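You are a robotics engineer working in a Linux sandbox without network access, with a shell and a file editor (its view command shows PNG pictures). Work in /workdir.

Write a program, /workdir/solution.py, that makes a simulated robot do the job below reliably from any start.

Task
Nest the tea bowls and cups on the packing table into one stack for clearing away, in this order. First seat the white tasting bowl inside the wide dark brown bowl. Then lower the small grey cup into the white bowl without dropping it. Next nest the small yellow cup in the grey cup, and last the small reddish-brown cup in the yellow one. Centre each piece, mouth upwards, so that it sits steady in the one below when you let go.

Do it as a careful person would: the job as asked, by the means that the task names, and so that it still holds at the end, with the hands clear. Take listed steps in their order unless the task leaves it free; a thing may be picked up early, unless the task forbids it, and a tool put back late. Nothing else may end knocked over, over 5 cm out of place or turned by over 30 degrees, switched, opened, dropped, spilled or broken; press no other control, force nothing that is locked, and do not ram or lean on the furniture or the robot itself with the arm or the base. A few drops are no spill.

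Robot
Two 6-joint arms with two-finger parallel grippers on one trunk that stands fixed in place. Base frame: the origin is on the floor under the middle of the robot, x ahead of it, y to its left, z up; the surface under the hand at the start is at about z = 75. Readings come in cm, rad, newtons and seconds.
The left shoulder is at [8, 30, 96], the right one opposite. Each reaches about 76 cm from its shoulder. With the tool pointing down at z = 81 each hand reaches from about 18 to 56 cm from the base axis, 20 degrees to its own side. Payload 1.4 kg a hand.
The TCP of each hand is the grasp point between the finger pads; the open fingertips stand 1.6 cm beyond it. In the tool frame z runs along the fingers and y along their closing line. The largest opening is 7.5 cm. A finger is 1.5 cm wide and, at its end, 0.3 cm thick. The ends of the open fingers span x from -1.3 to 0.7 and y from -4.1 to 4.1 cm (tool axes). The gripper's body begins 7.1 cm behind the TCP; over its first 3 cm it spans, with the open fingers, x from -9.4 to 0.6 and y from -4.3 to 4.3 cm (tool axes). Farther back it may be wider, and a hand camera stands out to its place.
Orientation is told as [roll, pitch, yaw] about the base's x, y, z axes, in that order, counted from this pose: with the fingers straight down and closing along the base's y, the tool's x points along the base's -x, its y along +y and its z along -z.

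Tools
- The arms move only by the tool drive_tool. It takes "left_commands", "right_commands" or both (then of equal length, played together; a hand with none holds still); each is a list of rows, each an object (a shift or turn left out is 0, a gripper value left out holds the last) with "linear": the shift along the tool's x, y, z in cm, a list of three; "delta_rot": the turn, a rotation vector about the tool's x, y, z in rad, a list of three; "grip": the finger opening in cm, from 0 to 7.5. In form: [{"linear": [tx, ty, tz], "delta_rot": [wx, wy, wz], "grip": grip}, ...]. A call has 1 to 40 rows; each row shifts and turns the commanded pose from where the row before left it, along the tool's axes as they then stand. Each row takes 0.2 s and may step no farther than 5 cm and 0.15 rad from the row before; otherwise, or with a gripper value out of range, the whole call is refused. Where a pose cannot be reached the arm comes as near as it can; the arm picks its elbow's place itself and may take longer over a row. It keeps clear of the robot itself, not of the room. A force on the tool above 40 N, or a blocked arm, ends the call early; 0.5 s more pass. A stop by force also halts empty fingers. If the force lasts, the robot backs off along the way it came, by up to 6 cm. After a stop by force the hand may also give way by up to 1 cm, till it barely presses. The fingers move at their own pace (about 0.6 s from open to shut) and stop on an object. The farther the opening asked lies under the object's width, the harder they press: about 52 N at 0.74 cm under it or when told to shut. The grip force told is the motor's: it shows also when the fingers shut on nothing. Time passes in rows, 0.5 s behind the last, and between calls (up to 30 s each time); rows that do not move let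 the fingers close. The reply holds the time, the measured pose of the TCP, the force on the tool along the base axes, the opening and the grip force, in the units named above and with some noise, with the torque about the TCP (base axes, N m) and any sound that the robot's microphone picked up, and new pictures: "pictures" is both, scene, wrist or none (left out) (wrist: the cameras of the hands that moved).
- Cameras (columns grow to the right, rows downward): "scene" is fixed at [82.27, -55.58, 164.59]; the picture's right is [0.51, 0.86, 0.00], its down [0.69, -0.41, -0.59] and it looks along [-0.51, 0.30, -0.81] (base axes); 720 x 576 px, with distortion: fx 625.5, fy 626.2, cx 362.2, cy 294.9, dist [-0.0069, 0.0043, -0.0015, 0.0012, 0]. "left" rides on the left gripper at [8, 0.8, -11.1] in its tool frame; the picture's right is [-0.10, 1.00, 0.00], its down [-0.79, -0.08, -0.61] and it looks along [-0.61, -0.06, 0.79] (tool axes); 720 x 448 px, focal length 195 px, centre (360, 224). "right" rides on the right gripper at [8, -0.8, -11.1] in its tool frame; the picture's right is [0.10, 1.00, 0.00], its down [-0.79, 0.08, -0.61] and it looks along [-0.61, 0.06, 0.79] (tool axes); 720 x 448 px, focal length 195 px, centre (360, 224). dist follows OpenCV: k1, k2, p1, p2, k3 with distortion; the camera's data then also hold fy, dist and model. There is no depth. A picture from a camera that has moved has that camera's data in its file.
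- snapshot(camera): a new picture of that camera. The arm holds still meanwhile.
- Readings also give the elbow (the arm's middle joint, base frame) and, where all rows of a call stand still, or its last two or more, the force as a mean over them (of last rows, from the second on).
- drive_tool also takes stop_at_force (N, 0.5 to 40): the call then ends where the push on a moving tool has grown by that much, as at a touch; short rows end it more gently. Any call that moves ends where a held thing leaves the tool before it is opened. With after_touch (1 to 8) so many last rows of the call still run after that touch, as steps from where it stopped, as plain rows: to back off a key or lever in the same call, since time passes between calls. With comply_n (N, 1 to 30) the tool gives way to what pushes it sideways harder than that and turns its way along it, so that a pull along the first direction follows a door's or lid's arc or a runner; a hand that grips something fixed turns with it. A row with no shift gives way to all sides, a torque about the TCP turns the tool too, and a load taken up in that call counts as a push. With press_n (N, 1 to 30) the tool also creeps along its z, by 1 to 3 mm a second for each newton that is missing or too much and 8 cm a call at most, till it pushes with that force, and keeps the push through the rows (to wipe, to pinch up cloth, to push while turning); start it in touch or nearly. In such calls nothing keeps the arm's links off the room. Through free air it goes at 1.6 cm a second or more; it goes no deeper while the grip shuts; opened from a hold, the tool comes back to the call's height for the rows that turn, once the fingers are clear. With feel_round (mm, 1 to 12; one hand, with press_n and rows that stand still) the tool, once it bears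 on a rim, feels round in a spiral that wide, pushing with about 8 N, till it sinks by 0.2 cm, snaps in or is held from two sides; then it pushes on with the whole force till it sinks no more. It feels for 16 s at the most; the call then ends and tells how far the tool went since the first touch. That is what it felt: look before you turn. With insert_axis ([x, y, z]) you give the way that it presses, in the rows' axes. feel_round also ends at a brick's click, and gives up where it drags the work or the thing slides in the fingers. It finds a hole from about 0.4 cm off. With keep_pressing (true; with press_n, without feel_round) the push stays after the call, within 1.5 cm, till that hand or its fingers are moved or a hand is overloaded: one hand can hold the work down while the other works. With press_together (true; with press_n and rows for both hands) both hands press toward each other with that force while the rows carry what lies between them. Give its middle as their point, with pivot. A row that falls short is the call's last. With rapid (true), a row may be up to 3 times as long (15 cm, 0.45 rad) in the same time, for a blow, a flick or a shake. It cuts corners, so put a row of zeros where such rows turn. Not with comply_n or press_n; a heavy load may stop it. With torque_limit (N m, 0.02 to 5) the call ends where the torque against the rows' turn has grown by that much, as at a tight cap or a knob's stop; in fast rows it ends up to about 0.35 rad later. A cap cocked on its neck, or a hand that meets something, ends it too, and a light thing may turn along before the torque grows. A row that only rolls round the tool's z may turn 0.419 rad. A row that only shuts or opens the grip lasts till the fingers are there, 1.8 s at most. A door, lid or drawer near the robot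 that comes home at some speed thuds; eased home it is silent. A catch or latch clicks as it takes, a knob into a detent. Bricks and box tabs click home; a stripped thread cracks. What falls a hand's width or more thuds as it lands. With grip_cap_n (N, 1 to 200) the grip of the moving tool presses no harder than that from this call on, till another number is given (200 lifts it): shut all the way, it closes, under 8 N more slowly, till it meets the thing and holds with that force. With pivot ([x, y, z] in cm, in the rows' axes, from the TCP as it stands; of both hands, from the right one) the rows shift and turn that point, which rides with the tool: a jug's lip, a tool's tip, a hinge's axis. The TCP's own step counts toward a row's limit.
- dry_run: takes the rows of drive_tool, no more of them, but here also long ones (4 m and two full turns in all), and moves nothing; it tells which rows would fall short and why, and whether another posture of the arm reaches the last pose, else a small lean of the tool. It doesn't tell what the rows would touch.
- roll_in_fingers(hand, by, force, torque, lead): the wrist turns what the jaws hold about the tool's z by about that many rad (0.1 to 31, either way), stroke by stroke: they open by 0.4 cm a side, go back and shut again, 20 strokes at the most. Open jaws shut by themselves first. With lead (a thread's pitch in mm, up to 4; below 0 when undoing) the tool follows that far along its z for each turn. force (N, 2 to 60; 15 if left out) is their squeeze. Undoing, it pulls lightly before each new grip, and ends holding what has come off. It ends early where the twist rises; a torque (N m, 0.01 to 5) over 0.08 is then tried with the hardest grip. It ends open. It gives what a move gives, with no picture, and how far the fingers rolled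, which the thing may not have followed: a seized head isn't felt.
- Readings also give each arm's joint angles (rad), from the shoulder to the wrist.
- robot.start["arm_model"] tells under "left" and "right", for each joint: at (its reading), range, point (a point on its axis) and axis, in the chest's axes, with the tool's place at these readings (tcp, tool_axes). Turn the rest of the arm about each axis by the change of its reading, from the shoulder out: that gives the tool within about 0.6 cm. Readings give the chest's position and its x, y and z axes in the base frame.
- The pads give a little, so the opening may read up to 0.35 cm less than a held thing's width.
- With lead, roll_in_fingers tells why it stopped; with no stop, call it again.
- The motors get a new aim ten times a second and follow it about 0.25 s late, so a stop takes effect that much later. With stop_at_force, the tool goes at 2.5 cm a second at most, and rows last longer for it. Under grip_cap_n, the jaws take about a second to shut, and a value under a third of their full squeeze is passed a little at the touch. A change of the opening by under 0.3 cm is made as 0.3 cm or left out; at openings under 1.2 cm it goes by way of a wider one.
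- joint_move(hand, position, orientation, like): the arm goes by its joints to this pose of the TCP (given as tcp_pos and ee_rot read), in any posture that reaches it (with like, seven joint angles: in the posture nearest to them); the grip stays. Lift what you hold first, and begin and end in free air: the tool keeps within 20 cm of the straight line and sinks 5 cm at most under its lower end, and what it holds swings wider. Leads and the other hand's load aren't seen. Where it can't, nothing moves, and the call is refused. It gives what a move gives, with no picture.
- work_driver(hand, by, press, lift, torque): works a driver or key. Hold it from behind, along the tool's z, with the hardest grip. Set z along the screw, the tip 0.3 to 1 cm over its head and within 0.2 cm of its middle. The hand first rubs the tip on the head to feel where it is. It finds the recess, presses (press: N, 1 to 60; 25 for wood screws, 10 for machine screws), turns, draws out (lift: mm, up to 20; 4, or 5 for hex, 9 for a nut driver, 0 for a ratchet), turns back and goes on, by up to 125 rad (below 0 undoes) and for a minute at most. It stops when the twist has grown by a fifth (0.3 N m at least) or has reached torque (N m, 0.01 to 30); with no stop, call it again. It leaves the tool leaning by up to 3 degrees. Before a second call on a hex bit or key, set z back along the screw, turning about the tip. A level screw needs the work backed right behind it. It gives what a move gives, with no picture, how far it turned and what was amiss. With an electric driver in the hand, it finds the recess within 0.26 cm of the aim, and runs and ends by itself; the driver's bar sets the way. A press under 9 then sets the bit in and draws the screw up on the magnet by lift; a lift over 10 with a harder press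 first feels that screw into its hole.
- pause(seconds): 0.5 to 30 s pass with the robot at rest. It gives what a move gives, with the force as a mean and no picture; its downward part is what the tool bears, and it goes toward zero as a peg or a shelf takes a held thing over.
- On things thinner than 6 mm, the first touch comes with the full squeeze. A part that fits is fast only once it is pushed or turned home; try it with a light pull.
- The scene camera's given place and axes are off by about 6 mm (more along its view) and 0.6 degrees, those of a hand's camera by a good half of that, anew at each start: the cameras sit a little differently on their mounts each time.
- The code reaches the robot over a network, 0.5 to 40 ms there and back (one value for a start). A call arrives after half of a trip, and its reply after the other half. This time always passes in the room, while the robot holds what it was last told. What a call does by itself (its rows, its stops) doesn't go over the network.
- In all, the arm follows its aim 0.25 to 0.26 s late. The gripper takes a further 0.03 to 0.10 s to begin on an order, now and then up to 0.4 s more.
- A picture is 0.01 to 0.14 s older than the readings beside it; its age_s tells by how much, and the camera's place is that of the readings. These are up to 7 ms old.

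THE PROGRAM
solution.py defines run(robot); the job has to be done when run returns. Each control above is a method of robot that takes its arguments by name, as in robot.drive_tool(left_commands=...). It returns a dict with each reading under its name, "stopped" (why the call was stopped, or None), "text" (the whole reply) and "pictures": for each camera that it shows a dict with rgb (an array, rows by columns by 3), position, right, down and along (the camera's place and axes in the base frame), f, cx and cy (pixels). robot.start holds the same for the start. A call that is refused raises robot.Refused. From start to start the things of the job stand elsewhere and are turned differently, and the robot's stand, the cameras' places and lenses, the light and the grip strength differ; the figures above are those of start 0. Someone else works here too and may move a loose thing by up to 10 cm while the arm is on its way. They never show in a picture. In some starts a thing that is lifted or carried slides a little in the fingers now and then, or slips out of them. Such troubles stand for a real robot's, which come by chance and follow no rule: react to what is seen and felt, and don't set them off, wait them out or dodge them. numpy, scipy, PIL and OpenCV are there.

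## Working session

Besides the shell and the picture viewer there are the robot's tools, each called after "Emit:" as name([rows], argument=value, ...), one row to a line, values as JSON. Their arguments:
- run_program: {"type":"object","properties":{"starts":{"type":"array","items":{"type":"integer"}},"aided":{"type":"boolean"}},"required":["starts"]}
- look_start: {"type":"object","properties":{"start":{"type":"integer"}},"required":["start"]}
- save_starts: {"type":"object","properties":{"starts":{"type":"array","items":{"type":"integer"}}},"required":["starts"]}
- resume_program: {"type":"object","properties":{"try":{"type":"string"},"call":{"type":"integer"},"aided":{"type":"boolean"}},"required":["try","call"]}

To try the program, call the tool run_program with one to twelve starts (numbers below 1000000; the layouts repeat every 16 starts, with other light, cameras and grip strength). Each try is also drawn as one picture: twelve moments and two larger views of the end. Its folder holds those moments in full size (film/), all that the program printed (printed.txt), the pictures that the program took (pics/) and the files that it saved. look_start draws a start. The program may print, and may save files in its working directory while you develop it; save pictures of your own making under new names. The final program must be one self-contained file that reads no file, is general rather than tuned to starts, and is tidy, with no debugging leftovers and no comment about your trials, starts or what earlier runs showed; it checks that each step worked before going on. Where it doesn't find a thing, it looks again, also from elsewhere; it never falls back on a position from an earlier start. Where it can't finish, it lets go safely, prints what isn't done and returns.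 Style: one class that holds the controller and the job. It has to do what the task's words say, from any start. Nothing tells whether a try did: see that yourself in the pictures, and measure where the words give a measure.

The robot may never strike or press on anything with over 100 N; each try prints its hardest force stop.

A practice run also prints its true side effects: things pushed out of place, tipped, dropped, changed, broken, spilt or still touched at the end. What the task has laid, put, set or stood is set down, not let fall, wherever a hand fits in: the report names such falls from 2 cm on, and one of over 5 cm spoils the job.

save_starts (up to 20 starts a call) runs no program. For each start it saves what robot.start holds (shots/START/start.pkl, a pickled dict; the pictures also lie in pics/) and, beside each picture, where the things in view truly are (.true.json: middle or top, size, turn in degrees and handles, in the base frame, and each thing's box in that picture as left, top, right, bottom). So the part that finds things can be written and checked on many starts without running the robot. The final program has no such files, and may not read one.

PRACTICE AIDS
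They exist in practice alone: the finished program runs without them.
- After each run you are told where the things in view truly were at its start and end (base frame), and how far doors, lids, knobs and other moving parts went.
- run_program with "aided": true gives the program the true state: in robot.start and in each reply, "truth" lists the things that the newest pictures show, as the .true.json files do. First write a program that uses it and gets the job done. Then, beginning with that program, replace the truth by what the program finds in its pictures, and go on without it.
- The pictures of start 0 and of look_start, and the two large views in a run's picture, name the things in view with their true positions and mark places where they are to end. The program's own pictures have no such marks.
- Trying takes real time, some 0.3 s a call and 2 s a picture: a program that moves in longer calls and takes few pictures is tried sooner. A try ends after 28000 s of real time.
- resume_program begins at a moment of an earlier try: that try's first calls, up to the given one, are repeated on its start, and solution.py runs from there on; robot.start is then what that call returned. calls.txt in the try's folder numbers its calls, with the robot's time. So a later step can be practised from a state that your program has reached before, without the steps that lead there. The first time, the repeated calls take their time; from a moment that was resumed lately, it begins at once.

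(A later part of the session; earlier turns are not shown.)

```bash
cd /workdir; sed -e 's/lag=\[[^]]*\] F/F/' -e "s/('tea c', /(/g" runs/006_start0/printed.txt | cut -c1-200 | head -135; cd runs/006_start0; ls *.jpg | wc -l; python3 -c "
import cv2,glob,numpy as np
f=sorted(glob.glob('d*.jpg'));ims=[cv2.resize(cv2.imread(x),(400,350),interpolation=cv2.INTER_AREA) for x in f[2:21]]+[np.zeros((350,400,3),'u1')]
cv2.imwrite('/workdir/tmp/a.png',np.vstack([np.hstack(ims[k:k+4]) for k in range(0,20,4)]))"
```

```text
 0             t=3.0 p=[ 42.6  -23.77  92.1 ] err=[0.6  0.23 0.1 ] F=[-5.1 -2.1 -1.3] op=7.51 gf=0.0
 0             t=5.3 p=[ 42.1  -41.36  90.86] err=[-0.3  -0.06 -0.14] F=[-1.7  0.7 -0.9] op=7.51 gf=0.1
mount [ 0.26 -0.5  -0.01] -0.6518630385398865
   see brown c=[ 42.43 -41.77  81.02] n=[0.83 0.72] tool=[ 1.47 -0.2   9.72] q=0.83 seen=0.79 sd=[0.03 0.02 0.04 0.43 0.65]
   level [ 0.72 -0.83  0.  ] [0.43 0.65]
   sag [0.93 1.42 0.  ]
   see brown c=[ 42.57 -41.65  81.03] n=[0.09 0.08] tool=[ 1.47 -0.2   9.71] q=0.83 seen=0.78 sd=[0.04 0.02 0.04 0.44 0.68]
   level [ 0.08 -0.09  0.  ] [0.45 0.69]
   sag [1.03 1.36 0.  ]
   see brown c=[ 42.59 -41.62  81.02] n=[-0.04 -0.04] tool=[ 1.47 -0.2   9.72] q=0.84 seen=0.79 sd=[0.03 0.02 0.03 0.34 0.44]
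up 0           t=6.8 p=[ 42.1  -41.36  90.88] err=[0.   0.   0.02] F=[ 2.   0.2 -0.6] op=7.51 gf=0.0
over 0         t=9.8 p=[ 37.29 -12.26  88.35] err=[-0.46 -0.11  0.35] F=[-3.7 -2.3 -0.5] op=4.59 gf=0.0
   see white c=[ 38.33 -11.27  79.32] n=[-0.59 -1.03] tool=[1.34 0.32 9.01] q=0.92 seen=1.07 sd=[0.03 0.03 0.06 0.44 0.42]
hover 0        t=11.1 p=[ 37.64 -11.63  81.95] err=[-0.24 -0.11 -0.39] F=[-0.4 -1.3  3.4] op=4.59 gf=0.0
hover 1        t=11.9 p=[ 38.14 -11.5   82.52] err=[0.26 0.02 0.18] F=[ 0.6  1.6 -2.4] op=4.59 gf=0.1
hover 2        t=12.6 p=[ 37.91 -11.48  82.31] err=[ 0.03  0.04 -0.03] F=[ 4.1  2.  -1.1] op=4.59 gf=0.2
   see white c=[ 38.24 -11.29  79.45] n=[-0.28 -0.59] tool=[ 0.43 -0.    2.85] q=0.82 seen=0.90 sd=[0.03 0.02 0.04 0.35 0.33]
in 0           t=14.1 p=[ 37.41 -11.64  79.55] err=[-0.38 -0.1  -0.41] F=[-1.5 -1.4  3.4] op=4.59 gf=0.0
in 1           t=15.3 p=[ 37.99 -11.59  80.18] err=[ 0.2  -0.05  0.22] F=[ 3.7  2.9 -2.9] op=4.59 gf=0.1
in 2           t=16.2 p=[ 37.71 -11.54  79.87] err=[-0.08  0.   -0.09] F=[ 0.7 -0.3  1.5] op=4.59 gf=0.0
   see white c=[ 38.22 -11.33  79.32] n=[ 0.04 -0.02] tool=[-0.39 -0.08  0.65] q=0.77 seen=0.80 sd=[0.03 0.02 0.03 0.33 0.29]
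grip 6.6       t=22.5 p=[ 37.61 -11.57  79.78]  F=[ 0.48 -0.16  2.15] op=5.51 gf=0.1
   TRUE gripped [('tasti', [38.2, -11.9, 77.4], 0), ('slop ', [42.4, -41.3, 78.1], 0), ([58.8, -20.6, 76.7], 0), ([45.8, -53.9, 76.7], 0), ([55.1, -41.9, 76.7], 0)]
   see white c=[ 38.14 -11.26  79.37] n=[ 0.15 -0.41] tool=[-0.49  0.01  0.56] q=0.78 seen=0.65 sd=[0.04 0.03 0.03 0.35 0.32]
lift 0         t=25.0 p=[ 37.65 -11.5   81.83] err=[0.04 0.07 0.05] F=[ 5.6  1.6 -4.3] op=5.55 gf=0.1
   TRUE lifted [('tasti', [38.1, -11.8, 79.3], 0), ('slop ', [42.4, -41.3, 78.1], 0), ([58.8, -20.6, 76.7], 0), ([45.8, -53.9, 76.7], 0), ([55.1, -41.9, 76.7], 0)]
   see white c=[ 38.21 -11.14  81.51] n=[-1.06 -0.79] tool=[-0.52  0.01  0.55] q=0.86 seen=0.63 sd=[0.03 0.03 0.03 0.4  0.3 ]
lift 0         t=27.2 p=[ 37.64 -11.6   87.87] err=[-0.01 -0.1  -0.13] F=[ 1.5  1.1 -3.6] op=5.59 gf=0.1
   see white c=[ 38.07 -11.37  87.53] n=[-0.88  0.09] tool=[-0.4  -0.03  0.44] q=0.89 seen=0.65 sd=[0.03 0.03 0.03 0.33 0.29]
   TRUE high [('tasti', [38.0, -11.8, 85.3], 1), ('slop ', [42.4, -41.3, 78.1], 0), ([58.8, -20.6, 76.7], 0), ([45.8, -53.9, 76.7], 0), ([55.1, -41.9, 76.7], 0)]
carry 0        t=32.3 p=[ 42.   -41.34  87.67] err=[-0.11  0.1  -0.33] F=[ 0.2  0.9 -1.6] op=5.62 gf=0.1
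above 0        t=33.6 p=[ 41.77 -41.89  82.96] err=[-0.34 -0.45 -0.64] F=[ 0.2 -1.5  2.3] op=5.7 gf=0.1
above 1        t=34.6 p=[ 41.89 -41.66  83.34] err=[-0.22 -0.22 -0.26] F=[ 1.9 -1.2 -4.1] op=5.7 gf=0.1
above 2        t=35.3 p=[ 42.31 -41.49  83.67] err=[ 0.2  -0.05  0.07] F=[-3.5 -0.3 -2.5] op=5.7 gf=0.0
above 3        t=36.0 p=[ 42.27 -41.48  83.7 ] err=[ 0.16 -0.04  0.1 ] F=[ 4.3 -2.9 -1.2] op=5.7 gf=0.0
   TRUE above [('tasti', [42.7, -41.5, 81.2], 3), ('slop ', [41.2, -31.3, 78.1], 0), ([58.8, -20.6, 76.7], 0), ([45.8, -53.9, 76.7], 0), ([55.1, -41.9, 76.7], 0)]
   see white c=[ 42.74 -41.61  83.32] n=[-3.26 -0.24] tool=[-0.35  0.02  0.51] q=0.89 seen=0.70 sd=[0.04 0.01 0.04 0.43 0.31]
near 0         t=37.7 p=[ 42.05 -41.73  81.42] err=[-0.06 -0.29 -0.38] F=[-5.7  0.2  0.4] op=5.7 gf=0.1
near 1         t=38.7 p=[ 42.13 -41.58  81.51] err=[ 0.02 -0.14 -0.29] F=[-0.3 -0.7 -4. ] op=5.7 gf=0.0
near 2         t=39.4 p=[ 42.05 -41.52  81.63] err=[-0.06 -0.08 -0.17] F=[ 0.2  0.  -2.5] op=5.7 gf=0.0
near 3         t=40.2 p=[ 42.16 -41.39  81.88] err=[0.05 0.05 0.08] F=[ 2.9 -2.3 -2.4] op=5.7 gf=0.0
down           t=41.5 p=[ 42.16 -41.39  81.84] lag=[ 0.17 -0.72 -0.41] over=1.24 F=[ 4.6  -2.52 -1.92] op=5.7 gf=0.1
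down           t=42.9 p=[ 42.18 -41.39  81.75] lag=[ 0.19 -0.72 -0.25] over=1.15 F=[ 3.77 -2.27 -1.13] op=5.7 gf=0.1
down           t=44.2 p=[ 42.1  -41.37  81.59] lag=[ 0.11 -0.7  -0.16] over=0.99 F=[ 3.49 -1.7  -0.99] op=5.7 gf=0.2
down           t=45.6 p=[ 42.14 -41.4   81.52] lag=[ 0.15 -0.73  0.02] over=0.92 F=[ 1.92 -1.58  0.26] op=5.7 gf=0.2
down           t=46.9 p=[ 42.11 -41.35  81.35] lag=[ 0.12 -0.68  0.1 ] over=0.75 F=[ 1.56 -1.9   0.67] op=5.7 gf=0.1
down           t=48.3 p=[ 42.14 -41.33  81.27] lag=[ 0.15 -0.66  0.27] over=0.67 F=[-1.03 -1.16  0.8 ] op=5.7 gf=0.0
down           t=49.6 p=[ 42.17 -41.32  81.08] lag=[ 0.18 -0.65  0.33] over=0.48 F=[-0.08 -1.42  1.13] op=5.7 gf=0.1
down           t=51.0 p=[ 42.16 -41.35  80.75] lag=[ 0.17 -0.68  0.25] over=0.15 F=[ 1.03 -1.42  0.54] op=5.7 gf=0.1
down           t=52.3 p=[ 42.18 -41.28  80.54] lag=[ 0.19 -0.61  0.29] over=-0.06 F=[-0.16 -1.43  1.44] op=5.7 gf=0.1
   TRUE down [('tasti', [42.6, -41.4, 78.1], 3), ('slop ', [41.1, -30.7, 78.1], 0), ([58.8, -20.6, 76.7], 0), ([45.8, -53.9, 76.7], 0), ([55.1, -41.9, 76.7], 0)]
   see white c=[ 42.55 -41.41  80.21] n=[-3.55 -0.73] tool=[-0.3   0.02  0.42] q=0.79 seen=0.72 sd=[0.05 0.02 0.04 0.41 0.32]
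grip 4.6       t=54.0 p=[ 42.15 -41.08  80.37]  F=[ 0.57 -0.83  1.  ] op=4.62 gf=0.1
   TRUE released [('tasti', [42.9, -41.3, 77.3], 0), ('slop ', [41.1, -30.7, 78.1], 0), ([58.8, -20.6, 76.7], 0), ([45.8, -53.9, 76.7], 0), ([55.1, -41.9, 76.7], 0)]
off 0          t=55.8 p=[ 42.39 -40.96  84.67] err=[0.24 0.12 0.3 ] F=[ 0.  -0.2 -2.7] op=4.62 gf=0.0
   see white c=[ 43.1  -41.52  79.42] n=[-0.19  0.09] tool=[ 0.78 -0.37  5.23] q=0.80 seen=1.02 sd=[0.04 0.02 0.05 0.41 0.39]
   TRUE after [('tasti', [42.9, -41.3, 77.3], 0), ('slop ', [41.1, -30.7, 78.1], 0), ([58.8, -20.6, 76.7], 0), ([45.8, -53.9, 76.7], 0), ([55.1, -41.9, 76.7], 0)]
up 0           t=57.0 p=[ 42.59 -40.97  88.32] err=[ 0.2  -0.01  0.32] F=[-0.9  0.6 -2.1] op=4.62 gf=0.1
over 0         t=59.7 p=[ 58.24 -20.89  87.98] err=[ 0.05 -0.18 -0.02] F=[-11.3  -2.3  -1.9] op=2.85 gf=0.0
   see grey c=[ 59.   -20.17  78.34] n=[-0.61 -0.26] tool=[2.66 0.6  9.3 ] q=0.82 seen=1.07 sd=[0.06 0.02 0.08 0.54 0.62]
hover 0        t=61.2 p=[ 58.06 -20.47  80.92] err=[-0.33 -0.19 -0.32] F=[-6.1 -1.7  2.1] op=2.85 gf=0.0
hover 1        t=62.0 p=[ 58.33 -20.16  80.86] err=[-0.06  0.12 -0.38] F=[-7.7 -2.2  0.5] op=2.85 gf=0.1
hover 2        t=62.7 p=[ 58.14 -20.47  80.61] err=[-0.25 -0.19 -0.63] F=[ 1.4  0.3 -1.7] op=2.85 gf=0.0
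hover 3        t=63.5 p=[ 58.51 -20.14  81.45] err=[0.12 0.14 0.21] F=[-4.2 -1.5 -2.8] op=2.85 gf=0.0
   see grey c=[ 59.11 -20.21  78.42] n=[-0.6  -0.25] tool=[ 0.56 -0.19  3.03] q=0.80 seen=0.91 sd=[0.05 0.02 0.04 0.4  0.42]
in 0           t=65.3 p=[ 58.25 -20.44  78.57] err=[-0.25 -0.13 -0.34] F=[-0.2  0.   2. ] op=2.85 gf=0.0
in 1           t=66.1 p=[ 58.47 -20.41  78.64] err=[-0.03 -0.1  -0.27] F=[-11.9  -2.3   1. ] op=2.85 gf=0.1
in 2           t=67.0 p=[ 58.51 -20.4   78.87] err=[ 0.01 -0.09 -0.04] F=[ 3.3  0.6 -2.3] op=2.85 gf=0.1
   see grey c=[ 59.04 -20.4   78.45] n=[0.74 0.23] tool=[-0.35 -0.12  0.54] q=0.75 seen=0.57 sd=[0.06 0.02 0.04 0.55 0.43]
grip 4.5       t=73.3 p=[ 58.52 -20.42  78.91]  F=[ 2.92  0.76 -1.86] op=3.74 gf=0.1
   TRUE gripped [('tasti', [42.9, -41.3, 77.3], 0), ('slop ', [41.1, -30.7, 78.1], 0), ([58.8, -20.6, 76.8], 1), ([45.8, -53.9, 76.7], 0), ([55.1, -41.9, 76.7], 0)]
   see grey c=[ 59.12 -20.37  78.41] n=[-1.03  1.01] tool=[-0.39 -0.08  0.65] q=0.73 seen=0.50 sd=[0.1  0.02 0.07 0.67 0.5 ]
lift 0         t=75.1 p=[ 58.68 -20.41  81.13] err=[0.16 0.01 0.22] F=[ 8.2  0.5 -1.7] op=3.74 gf=0.1
   TRUE lifted [('tasti', [42.9, -41.3, 77.3], 0), ('slop ', [41.1, -30.7, 78.1], 0), ([58.9, -20.6, 79.0], 1), ([45.8, -53.9, 76.7], 0), ([55.1, -41.9, 76.7], 0)]
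   see grey c=[ 59.02 -20.4   80.75] n=[-0.64  1.09] tool=[-0.24 -0.06  0.46] q=0.84 seen=0.51 sd=[0.06 0.02 0.04 0.67 0.36]
lift 0         t=77.5 p=[ 58.54 -20.45  88.14] err=[-0.14 -0.04  0.14] F=[-1.6 -1.4 -3. ] op=3.77 gf=0.0
   see grey c=[ 59.1  -20.36  87.67] n=[-1.54  1.02] tool=[-0.37 -0.02  0.65] q=0.83 seen=0.53 sd=[0.07 0.02 0.05 0.62 0.37]
   TRUE high [('tasti', [42.9, -41.3, 77.3], 0), ('slop ', [41.1, -30.7, 78.1], 0), ([58.8, -20.6, 86.0], 1), ([45.8, -53.9, 76.7], 0), ([55.1, -41.9, 76.7], 0)]
carry 0        t=81.8 p=[ 42.31 -41.51  87.82] err=[-0.24 -0.18 -0.18] F=[ 5.4 -0.7 -0.7] op=3.77 gf=0.1
above 0        t=83.5 p=[ 42.02 -41.1   81.62] err=[-0.53  0.23 -0.86] F=[-7.1  0.9  1. ] op=3.77 gf=0.1
above 1        t=84.5 p=[ 42.45 -41.39  82.21] err=[-0.1  -0.06 -0.27] F=[-0.6  1.  -3.1] op=3.77 gf=0.0
above 2        t=85.2 p=[ 42.7  -41.34  82.67] err=[ 0.15 -0.01  0.19] F=[ 3.3 -1.8 -3.9] op=3.77 gf=0.1
above 3        t=86.2 p=[ 42.1  -41.11  82.07] err=[-0.45  0.22 -0.41] F=[ 1.4 -0.8  1.3] op=3.77 gf=0.2
   TRUE above [('tasti', [42.9, -41.3, 77.3], 0), ('slop ', [41.1, -30.7, 78.1], 0), ([42.4, -41.1, 80.1], 0), ([45.8, -53.9, 76.7], 0), ([55.1, -41.9, 76.7], 0)]
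   see grey c=[ 42.51 -41.25  81.67] n=[-0.51 -0.24] tool=[-0.26 -0.01  0.5 ] q=0.92 seen=0.53 sd=[0.06 0.02 0.04 0.72 0.34]
near 0         t=87.3 p=[ 42.18 -41.43  80.21] err=[-0.37 -0.1  -0.47] F=[0.8 0.2 1.7] op=3.77 gf=0.0
near 1         t=88.7 p=[ 42.66 -41.37  80.72] err=[ 0.11 -0.04  0.04] F=[ 5.7 -2.  -3.1] op=3.77 gf=0.1
near 2         t=89.4 p=[ 42.39 -41.3   80.59] err=[-0.16  0.03 -0.09] F=[ 5.  -2.2 -1.8] op=3.77 gf=0.0
near 3         t=90.4 p=[ 42.69 -41.24  80.74] err=[0.14 0.09 0.06] F=[ 0.5 -1.4 -2.1] op=3.77 gf=0.1
down           t=91.7 p=[ 42.89 -41.28  80.77] lag=[-0.49  0.1  -0.6 ] over=1.29 F=[-0.61 -0.36 -1.2 ] op=3.77 gf=0.1
down           t=93.0 p=[ 43.07 -41.35  80.8 ] lag=[-0.31  0.03 -0.32] over=1.32 F=[ 0.8  -0.51 -0.52] op=3.81 gf=0.0
down           t=94.4 p=[ 43.14 -41.38  80.83] lag=[-0.24 -0.   -0.04] over=1.35 F=[ 0.14 -0.26  0.31] op=3.81 gf=0.2
down           t=95.7 p=[ 43.12 -41.4   80.72] lag=[-0.26 -0.02  0.1 ] over=1.24 F=[ 0.18 -0.32  1.81] op=3.81 gf=0.0
down           t=97.1 p=[ 43.12 -41.39  80.6 ] lag=[-0.26 -0.01  0.23] over=1.12 F=[-0.67 -0.25  2.18] op=3.81 gf=0.0
down           t=98.4 p=[ 43.06 -41.39  80.3 ] lag=[-0.32 -0.01  0.18] over=0.82 F=[-0.74  0.55  2.22] op=3.81 gf=0.0
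down           t=99.8 p=[ 43.09 -41.35  80.08] lag=[-0.29  0.03  0.21] over=0.60 F=[-0.83 -0.38  2.1 ] op=3.81 gf=0.0
down           t=101.1 p=[ 43.14 -41.39  79.83] lag=[-0.24 -0.01  0.21] over=0.35 F=[-1.09 -0.23  2.32] op=3.81 gf=0.0
down           t=102.5 p=[ 43.14 -41.38  79.54] lag=[-0.24 -0.    0.17] over=0.06 F=[-0.21 -0.17  1.93] op=3.81 gf=0.1
   TRUE down [('tasti', [43.1, -41.4, 77.3], 0), ('slop ', [41.1, -30.7, 78.1], 0), ([43.4, -41.3, 77.5], 1), ([45.8, -53.9, 76.7], 0), ([55.1, -41.9, 76.7], 0)]
   see grey c=[ 43.5  -41.55  79.13] n=[-2.1  1.2] tool=[-0.23 -0.03  0.54] q=0.88 seen=0.53 sd=[0.06 0.02 0.04 0.67 0.38]
grip 2.8       t=104.2 p=[ 43.24 -41.42  79.59]  F=[-0.27  0.15  1.25] op=2.81 gf=0.0
   TRUE released [('tasti', [43.1, -41.4, 77.3], 0), ('slop ', [41.1, -30.7, 78.1], 0), ([43.3, -41.4, 77.2], 0), ([45.8, -53.9, 76.7], 0), ([55.1, -41.9, 76.7], 0)]
off 0          t=106.0 p=[ 43.41 -41.41  83.97] err=[0.17 0.01 0.38] F=[-0.4 -0.1 -2. ] op=2.81 gf=0.0
   see grey c=[ 43.54 -41.55  78.85] n=[-0.16  0.35] tool=[ 1.74 -0.07  4.8 ] q=0.85 seen=1.08 sd=[0.06 0.02 0.06 0.47 0.51]
   TRUE after [('tasti', [43.1, -41.4, 77.3], 0), ('slop ', [41.1, -30.7, 78.1], 0), ([43.3, -41.4, 77.2], 0), ([45.8, -53.9, 76.7], 0), ([55.1, -41.9, 76.7], 0)]
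up 0           t=107.3 p=[ 43.66 -41.53  88.4 ] err=[ 0.25 -0.12  0.4 ] F=[ 5.2 -2.4 -1.1] op=2.81 gf=0.1
over 0         t=109.0 p=[ 45.44 -53.96  87.96] err=[ 0.08 -0.33 -0.04] F=[-8.   5.7 -1.4] op=2.81 gf=0.0
   see yellow c=[ 45.92 -54.44  78.19] n=[-0.35 -0.34] tool=[ 2.26 -0.19  9.51] q=0.90 seen=1.09 sd=[0.04 0.02 0.07 0.57 0.57]
hover 0        t=110.5 p=[ 45.13 -54.11  80.63] err=[-0.35  0.07 -0.5 ] F=[-0.1  0.8  2.3] op=2.81 gf=0.1
hover 1        t=111.2 p=[ 45.37 -54.    81.06] err=[-0.11  0.18 -0.07] F=[-2.2  1.3 -2.1] op=2.81 gf=0.1
hover 2        t=112.0 p=[ 45.84 -54.36  81.39] err=[ 0.36 -0.18  0.26] F=[ 3.3 -2.3 -1.4] op=2.81 gf=0.1
hover 3        t=112.7 p=[ 45.52 -54.38  81.26] err=[ 0.04 -0.2   0.13] F=[-4.5  3.8  1.6] op=2.81 gf=0.0
   see yellow c=[ 45.86 -54.46  78.26] n=[-0.53  0.28] tool=[0.58 0.09 2.92] q=0.84 seen=0.90 sd=[0.05 0.02 0.05 0.46 0.44]
in 0           t=114.2 p=[ 45.18 -53.99  78.38] err=[-0.23  0.2  -0.41] F=[-5.  3.  2.] op=2.81 gf=0.0
in 1           t=115.3 p=[ 45.79 -54.33  79.17] err=[ 0.38 -0.14  0.38] F=[-2.2  2.4 -1.3] op=2.81 gf=0.1
in 2           t=116.1 p=[ 45.35 -54.11  78.59] err=[-0.06  0.08 -0.2 ] F=[-0.1  0.5 -0.3] op=2.81 gf=0.0
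in 3           t=116.8 p=[ 45.72 -54.36  79.17] err=[ 0.31 -0.17  0.38] F=[ 3.9 -2.6 -2.8] op=2.81 gf=0.1
   see yellow c=[ 45.85 -54.37  78.38] n=[-0.08  0.25] tool=[0.11 0.08 0.75] q=0.81 seen=0.81 sd=[0.05 0.02 0.04 0.43 0.38]
grip 4.5       t=123.2 p=[ 45.75 -54.36  79.19]  F=[ 0.53 -0.33 -1.37] op=4.0 gf=0.0
   TRUE gripped [('tasti', [43.1, -41.4, 77.3], 0), ('slop ', [41.1, -30.7, 78.1], 0), ([43.3, -41.4, 77.2], 0), ([46.0, -54.1, 76.8], 2), ([55.1, -41.9, 76.7], 0)]
   see yellow c=[ 46.16 -54.65  78.39] n=[ 1.62 -0.3 ] tool=[-0.25 -0.    0.9 ] q=0.81 seen=0.57 sd=[0.09 0.05 0.08 0.55 0.48]
lift 0         t=125.1 p=[ 45.76 -54.4   81.11] err=[ 0.01 -0.04 -0.08] F=[ 0.2  0.3 -2.9] op=4.0 gf=0.0
   TRUE lifted [('tasti', [43.1, -41.4, 77.3], 0), ('slop ', [41.1, -30.7, 78.1], 0), ([43.3, -41.4, 77.2], 0), ([46.0, -54.0, 78.7], 3), ([55.1, -41.9, 76.7], 0)]
   see yellow c=[ 46.07 -54.57  80.39] n=[ 2.23 -1.51] tool=[-0.15  0.    0.77] q=0.86 seen=0.58 sd=[0.06 0.03 0.05 0.52 0.4 ]
lift 0         t=127.2 p=[ 45.85 -54.27  87.98] err=[ 0.09  0.13 -0.02] F=[-0.3 -1.1 -2.6] op=4.0 gf=0.1
   see yellow c=[ 46.29 -54.53  87.11] n=[ 2.31 -0.52] tool=[-0.25 -0.01  0.93] q=0.76 seen=0.57 sd=[0.09 0.05 0.08 0.61 0.49]
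   TRUE high [('tasti', [43.1, -41.4, 77.3], 0), ('slop ', [41.1, -30.7, 78.1], 0), ([43.3, -41.4, 77.2], 0), ([46.0, -54.0, 85.6], 3), ([55.1, -41.9, 76.7], 0)]
carry 0        t=130.0 p=[ 42.97 -41.17  87.82] err=[-0.08  0.22 -0.18] F=[ 6.  -2.5  0.3] op=4.0 gf=0.0
above 0        t=131.3 p=[ 42.59 -41.4   83.37] err=[-0.46 -0.01 -0.49] F=[-1.3  1.4  1.3] op=4.0 gf=0.1
above 1        t=132.3 p=[ 43.16 -41.32  83.79] err=[ 0.11  0.07 -0.07] F=[ 0.1 -0.1 -3. ] op=4.0 gf=0.2
above 2        t=133.0 p=[ 43.32 -41.55  83.92] err=[ 0.27 -0.16  0.06] F=[-0.7  0.2 -2.1] op=4.0 gf=0.0
above 3        t=133.8 p=[ 42.95 -41.3   83.87] err=[-0.1   0.09  0.01] F=[ 6.  -2.2 -0.8] op=4.0 gf=0.0
   TRUE above [('tasti', [43.1, -41.4, 77.3], 0), ('slop ', [41.1, -30.7, 78.1], 0), ([43.3, -41.4, 77.2], 0), ([43.1, -41.2, 81.5], 3), ([55.1, -41.9, 76.7], 0)]
   see yellow c=[ 43.58 -41.41  82.83] n=[ 0.37 -1.85] tool=[-0.39  0.1   1.11] q=0.88 seen=0.57 sd=[0.08 0.02 0.06 0.59 0.41]
near 0         t=135.3 p=[ 42.65 -41.43  81.57] err=[-0.4  -0.04 -0.49] F=[1.4 0.8 1.2] op=4.0 gf=0.1
39
```

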